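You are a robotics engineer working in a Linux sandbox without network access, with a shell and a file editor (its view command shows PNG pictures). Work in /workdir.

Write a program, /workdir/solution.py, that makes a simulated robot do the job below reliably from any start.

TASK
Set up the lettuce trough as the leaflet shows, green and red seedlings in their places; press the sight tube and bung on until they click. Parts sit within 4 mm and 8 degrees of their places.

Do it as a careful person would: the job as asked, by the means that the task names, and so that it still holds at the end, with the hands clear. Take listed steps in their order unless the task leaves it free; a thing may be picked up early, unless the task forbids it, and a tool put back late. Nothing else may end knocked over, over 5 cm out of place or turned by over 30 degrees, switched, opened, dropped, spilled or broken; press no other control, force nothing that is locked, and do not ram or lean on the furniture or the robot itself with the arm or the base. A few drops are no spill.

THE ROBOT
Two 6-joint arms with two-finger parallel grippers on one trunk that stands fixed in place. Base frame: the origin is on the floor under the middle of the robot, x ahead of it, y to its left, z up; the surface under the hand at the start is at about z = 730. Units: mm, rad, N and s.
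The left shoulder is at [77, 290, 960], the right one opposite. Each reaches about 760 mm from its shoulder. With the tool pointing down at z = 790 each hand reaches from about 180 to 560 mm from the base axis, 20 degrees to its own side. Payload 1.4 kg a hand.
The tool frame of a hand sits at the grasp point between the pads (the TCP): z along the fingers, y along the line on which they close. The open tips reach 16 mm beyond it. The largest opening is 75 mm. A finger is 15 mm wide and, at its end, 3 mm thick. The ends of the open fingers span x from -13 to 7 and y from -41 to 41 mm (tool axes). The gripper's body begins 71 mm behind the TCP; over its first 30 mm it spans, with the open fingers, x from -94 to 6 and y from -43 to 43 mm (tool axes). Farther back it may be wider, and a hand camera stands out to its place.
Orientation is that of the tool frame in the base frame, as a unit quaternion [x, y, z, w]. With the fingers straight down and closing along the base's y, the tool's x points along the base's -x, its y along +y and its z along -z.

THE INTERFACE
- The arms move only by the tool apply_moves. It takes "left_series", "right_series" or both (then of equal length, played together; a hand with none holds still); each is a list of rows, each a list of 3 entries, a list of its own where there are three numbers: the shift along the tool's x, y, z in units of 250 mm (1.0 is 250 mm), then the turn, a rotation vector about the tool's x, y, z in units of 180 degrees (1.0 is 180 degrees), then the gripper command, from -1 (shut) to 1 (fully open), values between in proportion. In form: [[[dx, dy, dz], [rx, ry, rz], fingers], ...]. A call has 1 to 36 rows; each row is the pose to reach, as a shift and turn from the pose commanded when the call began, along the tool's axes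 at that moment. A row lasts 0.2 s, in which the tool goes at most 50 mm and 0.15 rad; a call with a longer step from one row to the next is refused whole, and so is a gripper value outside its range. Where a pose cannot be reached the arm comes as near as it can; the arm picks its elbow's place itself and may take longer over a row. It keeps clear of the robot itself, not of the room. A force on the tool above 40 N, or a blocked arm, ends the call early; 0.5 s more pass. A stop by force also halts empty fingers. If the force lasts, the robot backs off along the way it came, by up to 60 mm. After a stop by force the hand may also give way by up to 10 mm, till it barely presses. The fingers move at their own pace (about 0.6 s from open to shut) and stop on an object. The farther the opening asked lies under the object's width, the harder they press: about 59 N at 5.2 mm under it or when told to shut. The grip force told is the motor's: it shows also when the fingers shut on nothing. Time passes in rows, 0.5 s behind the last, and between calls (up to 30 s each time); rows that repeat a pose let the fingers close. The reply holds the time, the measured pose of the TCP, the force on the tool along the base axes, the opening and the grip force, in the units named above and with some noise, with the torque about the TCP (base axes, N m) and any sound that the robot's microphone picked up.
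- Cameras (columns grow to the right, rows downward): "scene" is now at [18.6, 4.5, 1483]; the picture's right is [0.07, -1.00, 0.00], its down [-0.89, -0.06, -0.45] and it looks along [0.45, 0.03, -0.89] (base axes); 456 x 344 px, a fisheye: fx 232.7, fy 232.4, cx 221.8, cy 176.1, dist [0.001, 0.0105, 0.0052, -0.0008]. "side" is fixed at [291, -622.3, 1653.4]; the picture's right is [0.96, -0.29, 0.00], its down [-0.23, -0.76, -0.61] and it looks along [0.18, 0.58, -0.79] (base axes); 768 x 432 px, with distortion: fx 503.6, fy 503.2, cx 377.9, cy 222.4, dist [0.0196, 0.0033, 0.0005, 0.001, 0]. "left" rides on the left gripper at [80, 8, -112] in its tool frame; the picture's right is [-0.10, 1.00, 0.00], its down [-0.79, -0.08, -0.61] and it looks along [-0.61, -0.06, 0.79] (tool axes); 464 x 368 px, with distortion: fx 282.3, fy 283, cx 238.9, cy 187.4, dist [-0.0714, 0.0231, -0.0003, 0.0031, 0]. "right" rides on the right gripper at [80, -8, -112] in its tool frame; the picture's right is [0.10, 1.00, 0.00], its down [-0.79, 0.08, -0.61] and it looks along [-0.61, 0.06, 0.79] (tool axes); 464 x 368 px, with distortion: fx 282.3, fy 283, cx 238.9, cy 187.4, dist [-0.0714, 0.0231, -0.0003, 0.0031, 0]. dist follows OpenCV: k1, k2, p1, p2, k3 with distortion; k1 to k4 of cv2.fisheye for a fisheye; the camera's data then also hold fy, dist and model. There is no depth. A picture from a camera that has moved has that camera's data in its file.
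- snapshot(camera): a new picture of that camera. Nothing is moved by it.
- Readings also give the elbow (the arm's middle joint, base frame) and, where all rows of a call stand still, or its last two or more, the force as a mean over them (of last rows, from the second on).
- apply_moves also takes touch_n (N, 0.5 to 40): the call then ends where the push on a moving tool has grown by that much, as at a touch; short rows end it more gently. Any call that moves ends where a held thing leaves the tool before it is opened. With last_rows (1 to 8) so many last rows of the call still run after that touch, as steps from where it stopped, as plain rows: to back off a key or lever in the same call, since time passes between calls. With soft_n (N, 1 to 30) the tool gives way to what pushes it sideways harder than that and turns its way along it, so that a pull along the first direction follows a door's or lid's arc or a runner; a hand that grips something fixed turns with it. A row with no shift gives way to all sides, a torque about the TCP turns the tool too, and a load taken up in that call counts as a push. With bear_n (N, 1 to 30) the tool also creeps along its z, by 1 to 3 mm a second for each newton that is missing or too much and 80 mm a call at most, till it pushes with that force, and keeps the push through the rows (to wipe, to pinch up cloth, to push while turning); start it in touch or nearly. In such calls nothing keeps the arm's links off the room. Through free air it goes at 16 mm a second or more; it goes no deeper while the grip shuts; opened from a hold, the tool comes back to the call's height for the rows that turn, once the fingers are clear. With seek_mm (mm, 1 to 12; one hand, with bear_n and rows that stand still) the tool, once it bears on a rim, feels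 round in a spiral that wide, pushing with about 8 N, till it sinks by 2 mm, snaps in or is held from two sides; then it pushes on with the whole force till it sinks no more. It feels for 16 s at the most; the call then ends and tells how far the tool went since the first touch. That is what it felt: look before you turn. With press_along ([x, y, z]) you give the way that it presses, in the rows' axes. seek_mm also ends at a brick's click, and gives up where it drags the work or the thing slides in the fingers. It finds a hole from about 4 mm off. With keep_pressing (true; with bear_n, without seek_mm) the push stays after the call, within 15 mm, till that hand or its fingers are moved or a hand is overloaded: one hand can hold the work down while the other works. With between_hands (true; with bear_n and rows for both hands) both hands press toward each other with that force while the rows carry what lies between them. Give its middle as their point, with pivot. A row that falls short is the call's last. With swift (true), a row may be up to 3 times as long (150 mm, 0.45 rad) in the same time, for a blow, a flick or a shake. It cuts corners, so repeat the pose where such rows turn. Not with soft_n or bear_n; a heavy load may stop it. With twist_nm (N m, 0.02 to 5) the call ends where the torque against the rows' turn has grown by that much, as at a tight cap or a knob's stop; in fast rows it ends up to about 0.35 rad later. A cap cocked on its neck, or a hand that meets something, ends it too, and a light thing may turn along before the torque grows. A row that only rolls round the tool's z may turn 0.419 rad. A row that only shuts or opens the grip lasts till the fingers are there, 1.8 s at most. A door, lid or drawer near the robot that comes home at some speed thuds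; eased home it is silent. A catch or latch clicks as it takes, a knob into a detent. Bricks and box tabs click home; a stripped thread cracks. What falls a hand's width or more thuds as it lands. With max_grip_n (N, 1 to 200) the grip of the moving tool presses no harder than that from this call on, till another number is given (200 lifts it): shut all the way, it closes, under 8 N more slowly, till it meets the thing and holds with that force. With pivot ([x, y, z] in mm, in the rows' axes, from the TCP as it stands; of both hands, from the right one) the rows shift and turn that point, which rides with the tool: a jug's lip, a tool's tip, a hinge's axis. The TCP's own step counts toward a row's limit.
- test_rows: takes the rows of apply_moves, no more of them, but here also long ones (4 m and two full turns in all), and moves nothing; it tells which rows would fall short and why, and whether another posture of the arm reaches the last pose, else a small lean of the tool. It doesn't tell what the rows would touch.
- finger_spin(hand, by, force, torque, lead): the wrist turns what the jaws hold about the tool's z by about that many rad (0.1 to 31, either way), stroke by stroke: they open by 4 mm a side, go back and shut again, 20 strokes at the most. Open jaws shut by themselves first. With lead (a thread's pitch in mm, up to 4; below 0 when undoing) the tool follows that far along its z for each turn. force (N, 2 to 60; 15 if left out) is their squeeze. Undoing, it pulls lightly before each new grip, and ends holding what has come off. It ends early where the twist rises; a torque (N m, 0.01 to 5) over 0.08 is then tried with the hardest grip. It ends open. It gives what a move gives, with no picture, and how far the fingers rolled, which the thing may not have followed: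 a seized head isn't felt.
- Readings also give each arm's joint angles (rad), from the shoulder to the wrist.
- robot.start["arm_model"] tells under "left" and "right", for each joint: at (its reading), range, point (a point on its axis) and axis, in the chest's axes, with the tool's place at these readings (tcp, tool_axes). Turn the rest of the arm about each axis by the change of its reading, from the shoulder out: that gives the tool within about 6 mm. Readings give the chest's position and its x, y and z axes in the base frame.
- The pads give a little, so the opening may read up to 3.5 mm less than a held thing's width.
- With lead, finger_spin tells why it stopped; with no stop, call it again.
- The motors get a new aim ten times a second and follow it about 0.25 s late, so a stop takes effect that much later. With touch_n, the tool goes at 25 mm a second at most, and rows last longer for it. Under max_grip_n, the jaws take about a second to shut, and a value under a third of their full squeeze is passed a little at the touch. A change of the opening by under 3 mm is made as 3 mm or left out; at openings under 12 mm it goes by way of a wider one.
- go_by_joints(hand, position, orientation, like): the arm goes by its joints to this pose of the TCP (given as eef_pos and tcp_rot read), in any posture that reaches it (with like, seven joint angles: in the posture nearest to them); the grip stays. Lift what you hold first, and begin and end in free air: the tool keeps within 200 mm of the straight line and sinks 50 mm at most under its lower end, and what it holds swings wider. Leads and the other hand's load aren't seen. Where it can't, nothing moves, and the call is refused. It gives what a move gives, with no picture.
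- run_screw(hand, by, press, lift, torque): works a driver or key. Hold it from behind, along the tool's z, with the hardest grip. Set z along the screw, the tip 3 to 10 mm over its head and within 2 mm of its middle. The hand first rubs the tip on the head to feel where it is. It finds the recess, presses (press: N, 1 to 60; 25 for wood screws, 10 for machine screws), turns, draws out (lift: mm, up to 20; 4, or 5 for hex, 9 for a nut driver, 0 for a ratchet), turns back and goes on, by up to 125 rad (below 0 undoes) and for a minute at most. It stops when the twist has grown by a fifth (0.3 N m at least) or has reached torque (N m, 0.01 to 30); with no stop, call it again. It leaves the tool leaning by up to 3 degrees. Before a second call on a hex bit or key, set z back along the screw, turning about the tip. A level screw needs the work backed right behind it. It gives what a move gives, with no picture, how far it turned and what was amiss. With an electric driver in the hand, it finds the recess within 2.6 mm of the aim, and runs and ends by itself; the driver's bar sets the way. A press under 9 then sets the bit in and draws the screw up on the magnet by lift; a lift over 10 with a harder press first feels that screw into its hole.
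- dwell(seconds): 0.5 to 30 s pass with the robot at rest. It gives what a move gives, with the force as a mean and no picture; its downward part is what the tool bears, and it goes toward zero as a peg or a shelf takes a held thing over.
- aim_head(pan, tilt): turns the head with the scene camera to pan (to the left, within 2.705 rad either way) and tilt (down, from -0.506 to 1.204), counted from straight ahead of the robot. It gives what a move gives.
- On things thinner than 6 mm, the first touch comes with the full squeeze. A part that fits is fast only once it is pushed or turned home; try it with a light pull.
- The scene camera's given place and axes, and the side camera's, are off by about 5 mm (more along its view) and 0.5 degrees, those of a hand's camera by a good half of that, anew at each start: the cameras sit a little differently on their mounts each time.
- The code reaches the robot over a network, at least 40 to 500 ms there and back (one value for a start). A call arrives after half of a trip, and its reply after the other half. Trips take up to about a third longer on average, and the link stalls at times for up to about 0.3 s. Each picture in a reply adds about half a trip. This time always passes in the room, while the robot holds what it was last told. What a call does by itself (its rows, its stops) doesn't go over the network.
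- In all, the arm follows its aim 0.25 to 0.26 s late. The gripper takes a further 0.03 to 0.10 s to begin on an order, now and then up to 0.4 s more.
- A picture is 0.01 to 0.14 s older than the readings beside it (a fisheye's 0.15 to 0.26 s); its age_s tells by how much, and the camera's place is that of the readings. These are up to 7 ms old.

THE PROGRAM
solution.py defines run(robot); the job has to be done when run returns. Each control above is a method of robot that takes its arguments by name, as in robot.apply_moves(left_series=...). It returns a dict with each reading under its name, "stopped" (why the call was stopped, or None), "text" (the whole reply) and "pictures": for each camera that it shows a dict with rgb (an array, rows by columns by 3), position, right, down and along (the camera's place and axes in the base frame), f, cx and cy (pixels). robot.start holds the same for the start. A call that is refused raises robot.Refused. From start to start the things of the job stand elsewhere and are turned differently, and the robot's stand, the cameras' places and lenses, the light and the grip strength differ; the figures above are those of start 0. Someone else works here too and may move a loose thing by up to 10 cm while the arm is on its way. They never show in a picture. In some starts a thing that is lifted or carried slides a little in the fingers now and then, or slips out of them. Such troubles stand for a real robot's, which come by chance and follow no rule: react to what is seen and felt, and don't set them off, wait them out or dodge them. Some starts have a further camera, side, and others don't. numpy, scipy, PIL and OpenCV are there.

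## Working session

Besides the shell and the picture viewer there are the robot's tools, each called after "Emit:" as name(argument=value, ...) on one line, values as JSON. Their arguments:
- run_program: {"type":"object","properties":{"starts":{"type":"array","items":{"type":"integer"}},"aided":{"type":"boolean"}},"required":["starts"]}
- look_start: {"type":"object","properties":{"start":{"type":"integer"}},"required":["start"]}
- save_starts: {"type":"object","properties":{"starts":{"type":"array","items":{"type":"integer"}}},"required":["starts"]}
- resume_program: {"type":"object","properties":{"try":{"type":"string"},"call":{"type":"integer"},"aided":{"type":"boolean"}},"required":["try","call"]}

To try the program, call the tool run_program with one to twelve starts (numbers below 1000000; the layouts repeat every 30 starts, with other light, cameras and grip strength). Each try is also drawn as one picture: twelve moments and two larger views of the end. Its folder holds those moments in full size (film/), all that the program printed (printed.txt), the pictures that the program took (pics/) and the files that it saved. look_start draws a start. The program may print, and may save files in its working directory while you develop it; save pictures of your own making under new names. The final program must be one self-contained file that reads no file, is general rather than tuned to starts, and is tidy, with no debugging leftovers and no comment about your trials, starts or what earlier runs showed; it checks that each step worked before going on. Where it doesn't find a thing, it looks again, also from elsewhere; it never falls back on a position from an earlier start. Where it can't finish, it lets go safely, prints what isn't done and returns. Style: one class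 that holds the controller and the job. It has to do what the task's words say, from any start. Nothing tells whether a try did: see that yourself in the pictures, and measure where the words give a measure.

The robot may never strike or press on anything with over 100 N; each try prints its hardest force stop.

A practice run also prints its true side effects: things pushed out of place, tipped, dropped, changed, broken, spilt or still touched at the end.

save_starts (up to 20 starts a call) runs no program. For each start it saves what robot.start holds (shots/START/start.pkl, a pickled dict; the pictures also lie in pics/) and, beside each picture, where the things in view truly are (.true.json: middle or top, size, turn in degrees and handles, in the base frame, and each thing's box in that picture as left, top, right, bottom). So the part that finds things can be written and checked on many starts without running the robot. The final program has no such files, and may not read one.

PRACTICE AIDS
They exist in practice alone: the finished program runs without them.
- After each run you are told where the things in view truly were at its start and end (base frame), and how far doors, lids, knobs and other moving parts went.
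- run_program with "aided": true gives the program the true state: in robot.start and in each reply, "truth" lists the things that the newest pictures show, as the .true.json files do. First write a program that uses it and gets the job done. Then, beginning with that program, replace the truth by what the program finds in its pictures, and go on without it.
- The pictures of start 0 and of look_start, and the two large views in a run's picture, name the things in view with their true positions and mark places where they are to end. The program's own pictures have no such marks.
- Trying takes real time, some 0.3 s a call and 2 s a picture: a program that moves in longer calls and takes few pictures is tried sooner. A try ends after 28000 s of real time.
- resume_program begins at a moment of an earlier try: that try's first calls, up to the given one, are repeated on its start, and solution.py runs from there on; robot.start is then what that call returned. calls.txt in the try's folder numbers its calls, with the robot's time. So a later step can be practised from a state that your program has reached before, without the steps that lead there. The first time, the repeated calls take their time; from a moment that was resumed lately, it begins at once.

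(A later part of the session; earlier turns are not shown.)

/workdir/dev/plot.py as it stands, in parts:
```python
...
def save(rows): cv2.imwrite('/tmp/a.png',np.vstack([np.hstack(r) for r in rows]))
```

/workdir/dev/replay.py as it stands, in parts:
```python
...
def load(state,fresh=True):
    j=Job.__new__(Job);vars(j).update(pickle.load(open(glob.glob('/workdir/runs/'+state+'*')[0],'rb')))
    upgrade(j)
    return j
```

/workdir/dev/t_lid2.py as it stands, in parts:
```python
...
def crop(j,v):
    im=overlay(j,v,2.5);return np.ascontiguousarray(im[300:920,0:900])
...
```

```bash
cd /workdir; sed -n 1380,1430p solution.py; sed -n 1500,1635p solution.py; cat runs/077_start5037/pics/373_right.json; ls shots | wc -l
```

```text
        self.loosen(self.trough, [3, 3, 0, 0, 0, 0.015])   # once in, the part may drag the trough along

    def lower(self, arm, seat, yaw, cameras):
        """Lines the held part up and lowers it into its opening. False if it doesn't get in, or fell."""
        part, last, tries = PARTS[seat.kind], None, 0
        for _ in range(14):
            if not self.still_held(arm, cameras) or self.trough.lost:
                return False
            beside, above, _ = self.misfit(arm.held, seat)
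            # A part that is let go above its seat is held so that the fingertips stay clear of the opening.
            bite = carry(inverse(self.place(arm.held)) @ self.place(arm), FINGERTIP)[2]
            release = part.release and part.release + part.bite - bite
            inside = beside < (9 if last == "rub" and seat.kind != "lid" else 5) and above < part.entry - 3.5
            if (inside or beside < 5) and -5 < above - release < part.drop:
                return True
            if last == "down" and not part.release and above < part.entry + 4:
                last = "rub"
                self.rub_in(arm, seat, yaw)
            elif inside and (last, seat.kind) != ("rub", "lid") or last in (None, "over") and \
                    beside < part.tolerance + 0.3 * tries and above < part.entry + 16:
                last, tries = "down", 0
                self.slide(arm, self.hand_for(arm, self.seat_place(seat, release), yaw), 7, np.zeros(3))
            else:
                last, tries = "over", tries + 1
                self.settle(arm, self.hand_for(arm, self.seat_place(seat, part.entry + 7), yaw))
        return False

    def press_home(self, arm):
        """Pushes the held part straight down, harder and harder, till it clicks."""
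        joints, force, self.snapped = arm.joints, 0, False
        tool, points, axes = forward(arm, joints)
        give = np.cross(axes, carry(tool, FINGERTIP) - points) @ [0, 0, -1] / STIFFNESS
        for forces in PRESSES:
            force = forces[-1] * self.send(arm, [forward(arm, joints + give * force)[0] for force in forces], np.inf)
            if self.snapped or not force:
                break
        if force:
            self.send(arm, [forward(arm, joints + give * force)[0] for force in np.linspace(force, 0, 6)[1:]])
        return self.snapped

    def let_go(self, arm, thing, parent, place, sigmas):
        """Opens the fingers and lifts the hand clear; the part is then expected at this place, riding on parent."""
        part, arm.held, thing.lost = PARTS[thing.kind], None, False
        self.set_fingers(arm, min(arm.span + 13, WIDEST), part.grip or 200)
        self.assume(thing, parent, place, sigmas)
        self.slide(arm, raised(self.place(arm), part.height - part.bite + 18))
        arm.opening = min(arm.span + 30, WIDEST)

    def put_down(self, arm, place):
        """Sets the held part down on the table at this place."""
        thing, goal = arm.held, place @ arm.hold
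    # ---- The job

    def unlike(self, thing, colour):
        """How much more a seedling's leaves have looked like another colour than this one."""
        return max(thing.votes.values()) - thing.votes[colour] if colour else 0

    def advance(self, seat):
        """Works on a seat with the handiest loose part, standing and near ones first. False if none can be taken."""
        loose = [thing for thing in self.all_of(seat.kind)
                 if not thing.lost and not thing.seated and self.unlike(thing, seat.colour) < 0.5]
        loose.sort(key=lambda thing: (self.unlike(thing, seat.colour), self.fallen(thing),
                                      self.misfit(thing, seat)[0] > 30, np.hypot(*self.place(thing)[:2, 3])))
        for thing in loose:
            try:
                if not (self.rearrange(thing) or not self.fallen(thing) and self.install(seat, thing)):
                    continue
            except (RuntimeError, self.robot.Refused) as trouble:
                print(f"trouble with a {seat.kind}: {trouble}")
            self.put_back()
            seat.tries += 1
            if not seat.thing:
                print(f"the {seat.kind} needs another attempt")
                if seat.tries % 4 == 0:
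                    self.calibrate()
            return True
        return False

    def put_back(self):
        """Returns what a hand still holds to where it was taken from."""
        for arm in (self.left, self.right):
            if arm.held:
                self.put_down(arm, arm.origin)

    def shows_seated(self, view, thing, seat):
        """Whether a picture shows the part in its seat. Of a planted seedling only the leaves show."""
        if seat.colour:
            return self.leaf_colours(view, thing).get(seat.colour, 0) > 0.22
        (count, match), (beside, above, tilt) = self.evidence(view.parts, thing), self.misfit(thing, seat)
        return count >= 8 and match > 0.5 and max(beside, abs(above)) < 5 and tilt < 0.13

    def sits_well(self, thing, seat, cameras):
        """Looks whether a part that was let go is in its seat; if that doesn't show, once more from above."""
        if seat.colour:
            thing.form = self.shapes["planted"]
        views = [self.look(camera) for camera in cameras]
        return any(self.shows_seated(view, thing, seat) for view in views) or not thing.lost and any(
            self.shows_seated(self.overlook(self.seat_place(seat)[:3, 3], turn), thing, seat) for turn in (0, 0.4))

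    def float_stands(self, cameras):
        """Whether the float's stem shows over the spigot of the lowered lid. If not, the float's step is open again."""
        steps, seat = np.arange(-4, 5, 2), self.seats[0]
        for view in map(self.look, cameras):
            points = carry(self.place(self.lid), lattice(steps, steps, (4, 7, 10)) + [*SPIGOT, SPIGOT_TOP])
            if view.camera.mat_tone is not None and (likeness(self.tones(view, points), SCARLET) > 0.4).mean() > 0.08:
                return True
        self.lose(seat.thing)
        seat.thing = None
        return False

    def install(self, seat, thing):
        """One attempt to put a standing part in a seat. False if neither hand has a way to do it."""
        for arm in self.arms_for(self.place(thing)[:3, 3]):
            hold = self.plan_hold(arm, thing, self.seat_place(seat, PARTS[seat.kind].release))
            if hold is not None:
                self.transfer(seat, thing, arm, hold)
                return True
        return False

    def transfer(self, seat, thing, arm, hold):
        """Takes a part to its seat and checks it there; one that doesn't go in is kept in the hand."""
        part, other, cameras = PARTS[seat.kind], self.left if arm is self.right else self.right, [arm.camera]
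        if thing is self.lid:
            other.opening, cameras = WIDEST, [other.camera, arm.camera]
            corner = carry(self.place(self.trough), [20, other.sign * 110, 70])
            self.travel(other, self.viewpoint(other, corner, 280, 0.6, -0.7 * other.sign))
        else:
            self.park(other)
        self.fetch(arm, thing, hold, part.width, cameras, seat.colour)
        for _ in range(3):
            if not arm.held or self.trough.lost:
                return
            yaw = None if thing is self.lid else self.choose_yaw(arm, self.seat_place(seat, part.release))
            self.travel(arm, self.hand_for(arm, self.seat_place(seat, max(part.entry + 12, 30)), yaw))
            needs_click = seat.kind in PUSH_FITS
            home = self.lower(arm, seat, yaw, cameras) and (not needs_click or self.press_home(arm))
            if home and thing is self.lid and not self.float_stands(cameras):
                return
            # A part that has slipped out right over its seat may well have dropped into it.
            if home or not arm.held and self.misfit(thing, seat)[0] < 12:
                sigmas = [1, 1, 1, 0.02, 0.02, 0]
                if thing is self.lid:
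                    sigmas = [0.7, 0.7, 0.4, 0.003, 0.003, 0.004]
                    self.loosen(self.trough, [1.5, 1.5, 0, 0, 0, 0.008])
                self.let_go(arm, thing, seat.parent, self.seat_place(seat), sigmas)
                if self.sits_well(thing, seat, cameras) and (home or not needs_click):
                    seat.thing, thing.seated = thing, True
                elif seat.colour:
                    self.lose(thing)

    def work(self):
        """Fills the seats in the leaflet's order; within one step, a seat that nothing can be done for waits."""
        self.wake()
        self.search(True)
        idle = dict.fromkeys(PARTS, 0)
        while empty := [seat for seat in self.seats if not seat.thing]:
            kind = empty[0].kind
            self.search(False)
            seats = [seat for seat in empty if seat.kind == kind and seat.tries < 12]
            if self.trough.lost or not any(self.advance(seat) for seat in seats):
                idle[kind] += 1
                if idle[kind] > 2:
                    return
                for thing in self.all_of(kind):
                    if not thing.seated:
                        self.lose(thing)
                self.search(True)

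    def clear_hands(self):
        for arm in (self.left, self.right):
            if arm.held:
                self.set_fingers(arm, WIDEST)
                arm.held = None
            self.park(arm)

    def run(self):
        for stage in (self.work, self.put_back, self.clear_hands):
            try:
                stage()
            except (RuntimeError, self.robot.Refused) as trouble:
                print("stopped:", trouble)
        missing = [f"{seat.colour} {seat.kind}" if seat.colour else seat.kind for seat in self.seats if not seat.thing]
        print("not done: " + ", ".join(missing) if missing else "the trough is set up")


def run(robot):
    TroughJob(robot).run()
{"position": [399.7, -148.8, 935.2], "right": [-0.5366, 0.8418, -0.0576], "down": [0.2424, 0.2191, 0.9451], "along": [0.8083, 0.4932, -0.3216], "f": 282.3, "cx": 238.9, "cy": 187.4, "fy": 283.0, "dist": [-0.0714, 0.0231, -0.0003, 0.0031, 0], "model": "radial", "age_s": 0.035}52
```

```bash
cd /workdir/runs; python3 - <<'E'
import glob,numpy as np
from PIL import Image,ImageDraw
ds=sorted(glob.glob('077_start*'))
im=Image.new('RGB',(4*400,3*300))
for k,d in enumerate(ds):
    f=sorted(glob.glob(d+'/film/11_*'))[0]
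    p=Image.open(f).convert('RGB')
    a=np.asarray(p).astype(float)
    c=p.crop((230,140,430,290)).resize((400,300),Image.LANCZOS)
    ImageDraw.Draw(c).text((4,4),d.split('start')[1],fill='yellow')
    im.paste(c,(400*(k%4),300*(k//4)))
im.save('/tmp/ends077.png')
E
```

```text
(no output)
```

View /tmp/ends077.png

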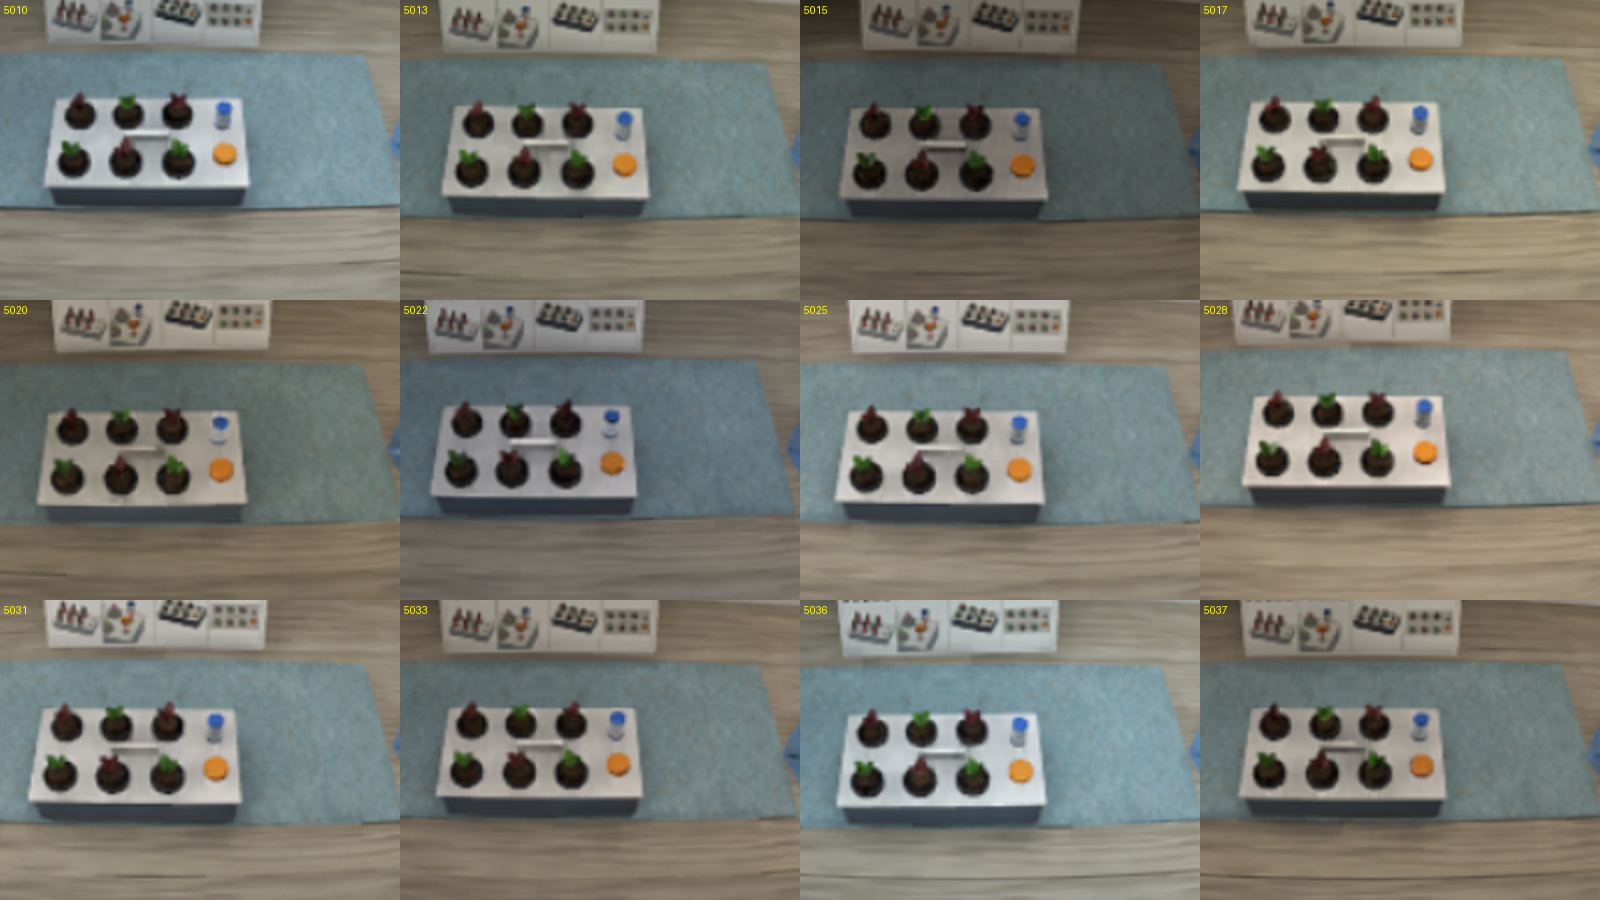

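```bash
cd /workdir/runs; python3 - <<'E'
import glob,json,numpy as np,cv2
from PIL import Image,ImageDraw
ds=sorted(glob.glob('077_start*'))
im=Image.new('RGB',(4*360,3*300))
for k,d in enumerate(ds):
    fs=sorted(glob.glob(d+'/pics/*_right.png')+glob.glob(d+'/pics/*_left.png'),key=lambda f:int(f.split('/')[-1].split('_')[0]))
    best=None
    for f in fs[::-1][:22]:
        a=cv2.imread(f);h=cv2.cvtColor(a,cv2.COLOR_BGR2HSV)
        m=((h[...,0]>8)&(h[...,0]<24)&(h[...,1]>150)&(h[...,2]>70)).astype(np.uint8)
        n,l,s,c=cv2.connectedComponentsWithStats(m)
        if n<2: continue
        i=1+np.argmax(s[1:,4]);x,y,w,hh,ar=s[i]
        if ar>350 and x>8 and y>8 and x+w<456 and y+hh<360 and ar>0.62*w*hh:
            best=(f,c[i],max(w,hh));break
    if not best: print(d,'none');continue
    f,c,w=best;r=w*1.6
    p=Image.open(f).convert('RGB').crop((int(c[0]-1.2*r),int(c[1]-r),int(c[0]+1.2*r),int(c[1]+r))).rotate(180).resize((360,300),Image.LANCZOS)
    ImageDraw.Draw(p).text((4,4),d.split('start')[1]+' '+f.split('/')[-1]+' of '+fs[-1].split('/')[-1],fill='red');im.paste(p,(360*(k%4),300*(k//4)))
im.save('/tmp/bung077.png')
E
sed -n 975,987p ../solution.py; for d in 077_start*; do echo "== $d: $(tr '\n' ';' < $d/printed.txt)"; done
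```

```text
    # ---- Moving

    def note(self, reply):
        self.reading = reply
        self.snapped |= any(line.startswith("heard") and ("snap" in line or "click" in line)
                            for line in reply["text"].splitlines())
        for arm in (self.left, self.right):
            axes = Rotation.from_quat(reply[arm.side + "_tcp_rot"]).as_matrix()
            rough = np.array(reply[arm.side + "_joint angles"])[JOINTS]
            arm.joints = backward(arm, pose(reply[arm.side + "_eef_pos"], axes), rough)[0]
            arm.width, arm.squeeze = reply[arm.side + "_gripper_width"], reply[arm.side + "_grasp_force"]

    def send(self, arm, commands, give=40, **options):
== 077_start5010: the trough is set up;
== 077_start5013: the trough is set up;
== 077_start5015: the cup needs another attempt;the trough is set up;
== 077_start5017: the cup needs another attempt;the trough is set up;
== 077_start5020: the trough is set up;
== 077_start5022: the cup has slipped out of the left hand;the cup needs another attempt;picking up a fallen cup;the cup needs another attempt;picking up a fallen cup;the cup needs another attempt;picking up a fallen cup;the cup needs another attempt;the trough is set up;
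== 077_start5025: the trough is set up;
== 077_start5028: the trough is set up;
== 077_start5031: the trough is set up;
== 077_start5033: the trough is set up;
== 077_start5036: the trough is set up;
== 077_start5037: the bung needs another attempt;picking up a distant bung;the bung needs another attempt;the trough is set up;
```

View /tmp/bung077.png

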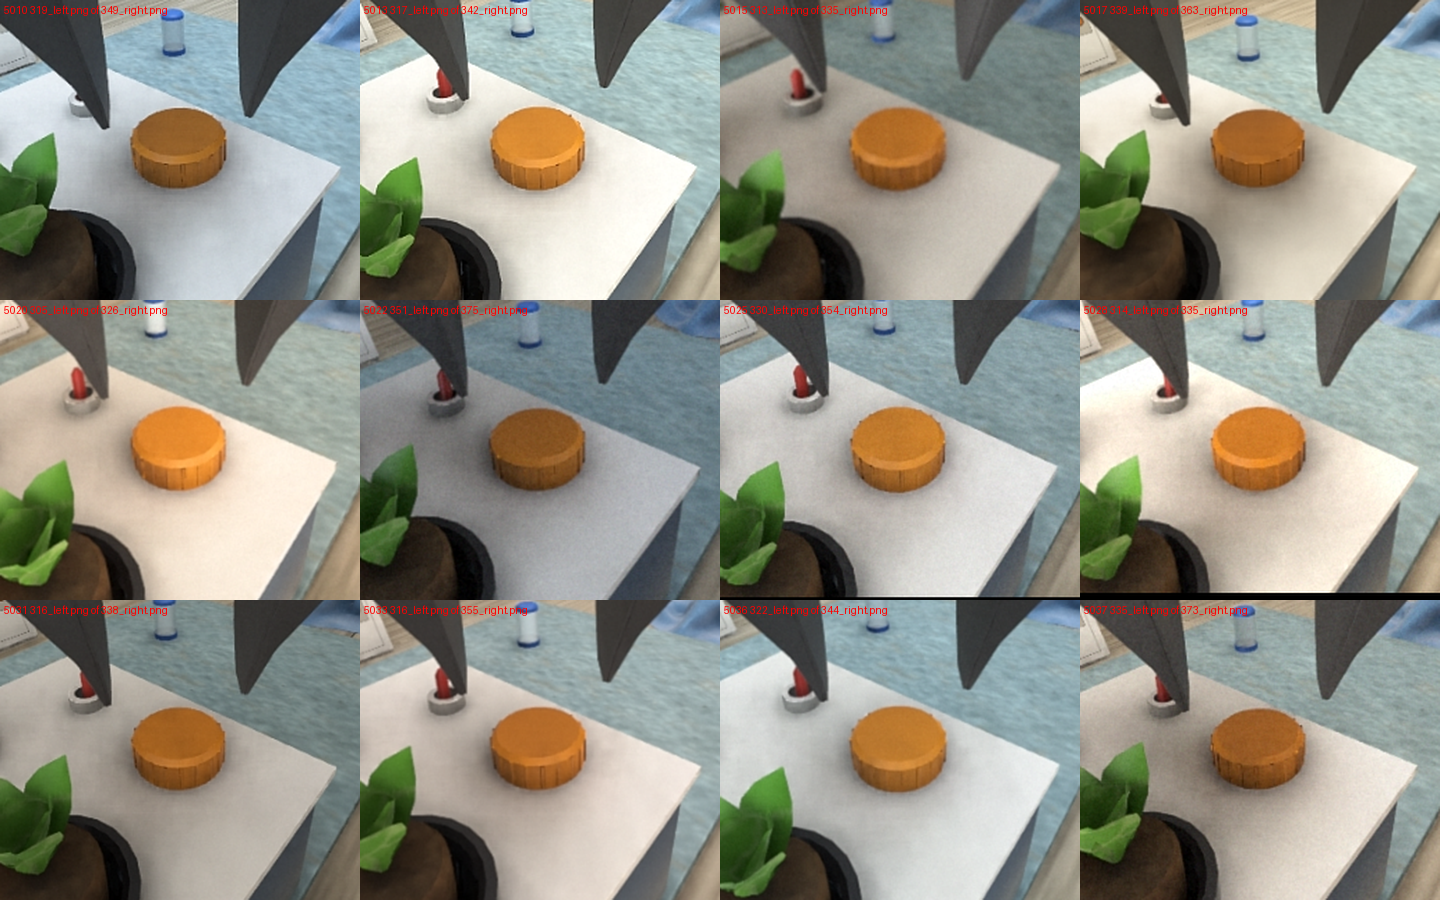

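```bash
cd /workdir; ls dev | head -80; find . /tmp -maxdepth 3 -iname '*leaf*' 2>/dev/null | head -20; sed -n 417,431p solution.py
```

```text
__pycache__
allblind.sh
armfit.py
b21.py
ba.py
ba1.pkl
bak
bench.py
blind.py
build.py
cam.py
chk.py
col.py
crops.py
e1.py
ed.py
ends.py
ev.sh
exp_dip.py
exp_top.py
farther.py
farther2.py
fing.py
fing2.py
kin.py
knocker.py
knocker2.py
mont.py
ov.py
pics.py
pl.sh
plot.py
replay.py
rig.py
rs.sh
slips.py
sol.py
src
stiff.py
stub.py
stub_inj.py
stub_knock.py
stub_knock2.py
t_all.py
t_bands.py
t_bands2.py
t_bands3.py
t_cap.py
t_ends.py
t_feas.py
t_fing.py
t_float2.py
t_gp0.py
t_hand.py
t_head.py
t_head2.py
t_inv.py
t_lag.py
t_lag2.py
t_lag3.py
t_lag4.py
t_lag5.py
t_lag6.py
t_lag7.py
t_lid.py
t_lid2.py
t_lying.py
t_path.py
t_plan.py
t_plug.py
t_res.py
t_right.py
t_score.py
t_score2.py
t_score3.py
t_score4.py
t_stem.py
t_survey.py
t_sw.py
t_sw2.py
        self.snapped, self.glance = False, 0.45

    def leaflet_steps(self):
        def seat(kind, parent, spot, colour=None):
            return Record(kind=kind, parent=parent, spot=np.array(spot), colour=colour, thing=None, tries=0)
        cup_foot = PLATE_TOP - CUP_SHOULDER
        planting = sorted(zip(CUP_HOLES, PLANTING), key=lambda pair: -pair[0][0] - pair[0][1])
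        return [seat("float", self.trough, (*SPIGOT, FLOOR_HEIGHT)), seat("lid", self.trough, (0, 0, LID_SEAT)),
                *[seat("cup", self.lid, (*hole, cup_foot)) for hole in CUP_HOLES[2::-1] + CUP_HOLES[:2:-1]],
                *[seat("seedling", self.lid, (*hole, cup_foot + CUP_FLOOR), colour) for hole, colour in planting],
                seat("bung", self.lid, (*FILL_HOLE, PLATE_TOP - BUNG_SHOULDER)),
                seat("tube", self.lid, (*SPIGOT, TUBE_SEAT))]

    # ---- The filter: unknowns, and the frames that depend on them
```

```bash
cd /workdir/runs; python3 - <<'E'
import glob,json,numpy as np,cv2
from PIL import Image,ImageDraw
# find hand pictures that see the leaflet best
P=np.array([700,20,850.])
c=[]
for f in glob.glob('0*/pics/*_left.json')+glob.glob('0*/pics/*_right.json'):
    j=json.load(open(f));d=P-np.array(j['position']);n=np.linalg.norm(d)
    co=d@np.array(j['along'])/n
    if co>0.93: c.append((n,co,f))
c.sort();print(len(c));print(c[:12])
im=Image.new('RGB',(3*464,2*368))
for k,(n,co,f) in enumerate(c[:6]):
    im.paste(Image.open(f[:-4]+'png').rotate(180),(464*(k%3),368*(k//3)))
im.save('/tmp/leaf.png')
E
```

```text
9054
[(np.float64(152.33893133404874), np.float64(0.9569780930149939), '004_start2/pics/009_left.json'), (np.float64(165.06268506237254), np.float64(0.9911867720931422), '047_start23/pics/043_left.json'), (np.float64(167.08841970645366), np.float64(0.9995373126001824), '047_start20/pics/061_left.json'), (np.float64(170.30352315791944), np.float64(0.9951997871637608), '051_start28/pics/130_left.json'), (np.float64(172.47530257981865), np.float64(0.9815800724376268), '052_start38/pics/069_left.json'), (np.float64(173.10658566328436), np.float64(0.9877468228308182), '067_start2030/pics/092_left.json'), (np.float64(173.25893916332285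), np.float64(0.9876933959447087), '067_start2017/pics/116_left.json'), (np.float64(173.45561391895052), np.float64(0.9999489557083197), '067_start2017/pics/146_left.json'), (np.float64(173.54333752697045), np.float64(0.9884993710769201), '066_start50/pics/179_left.json'), (np.float64(173.5731834126459), np.float64(0.9896904384798217), '068_start2030/pics/088_left.json'), (np.float64(173.61324834240042), np.float64(0.9861345354379126), '065_start50/pics/056_left.json'), (np.float64(173.67492622713277), np.float64(0.9854719602769085), '065_start50/pics/063_left.json')]
```

View /tmp/leaf.png

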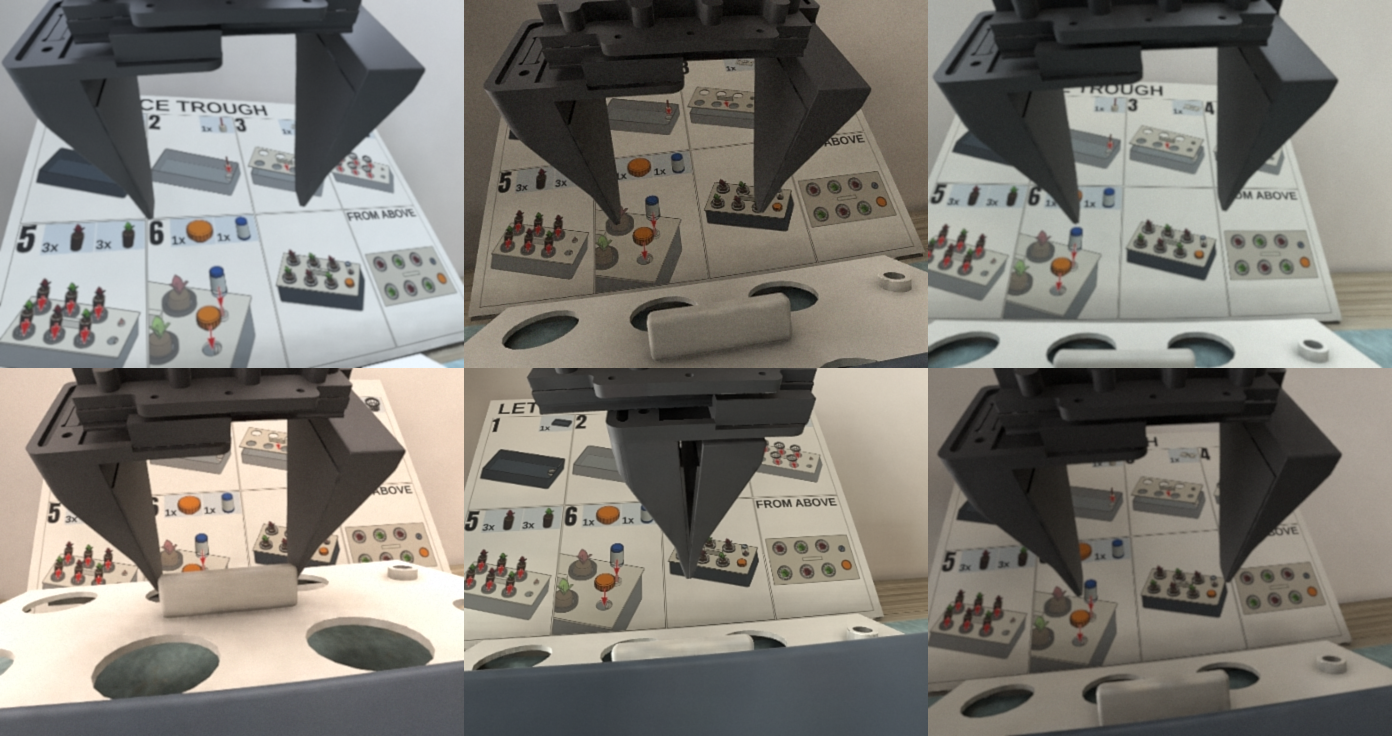

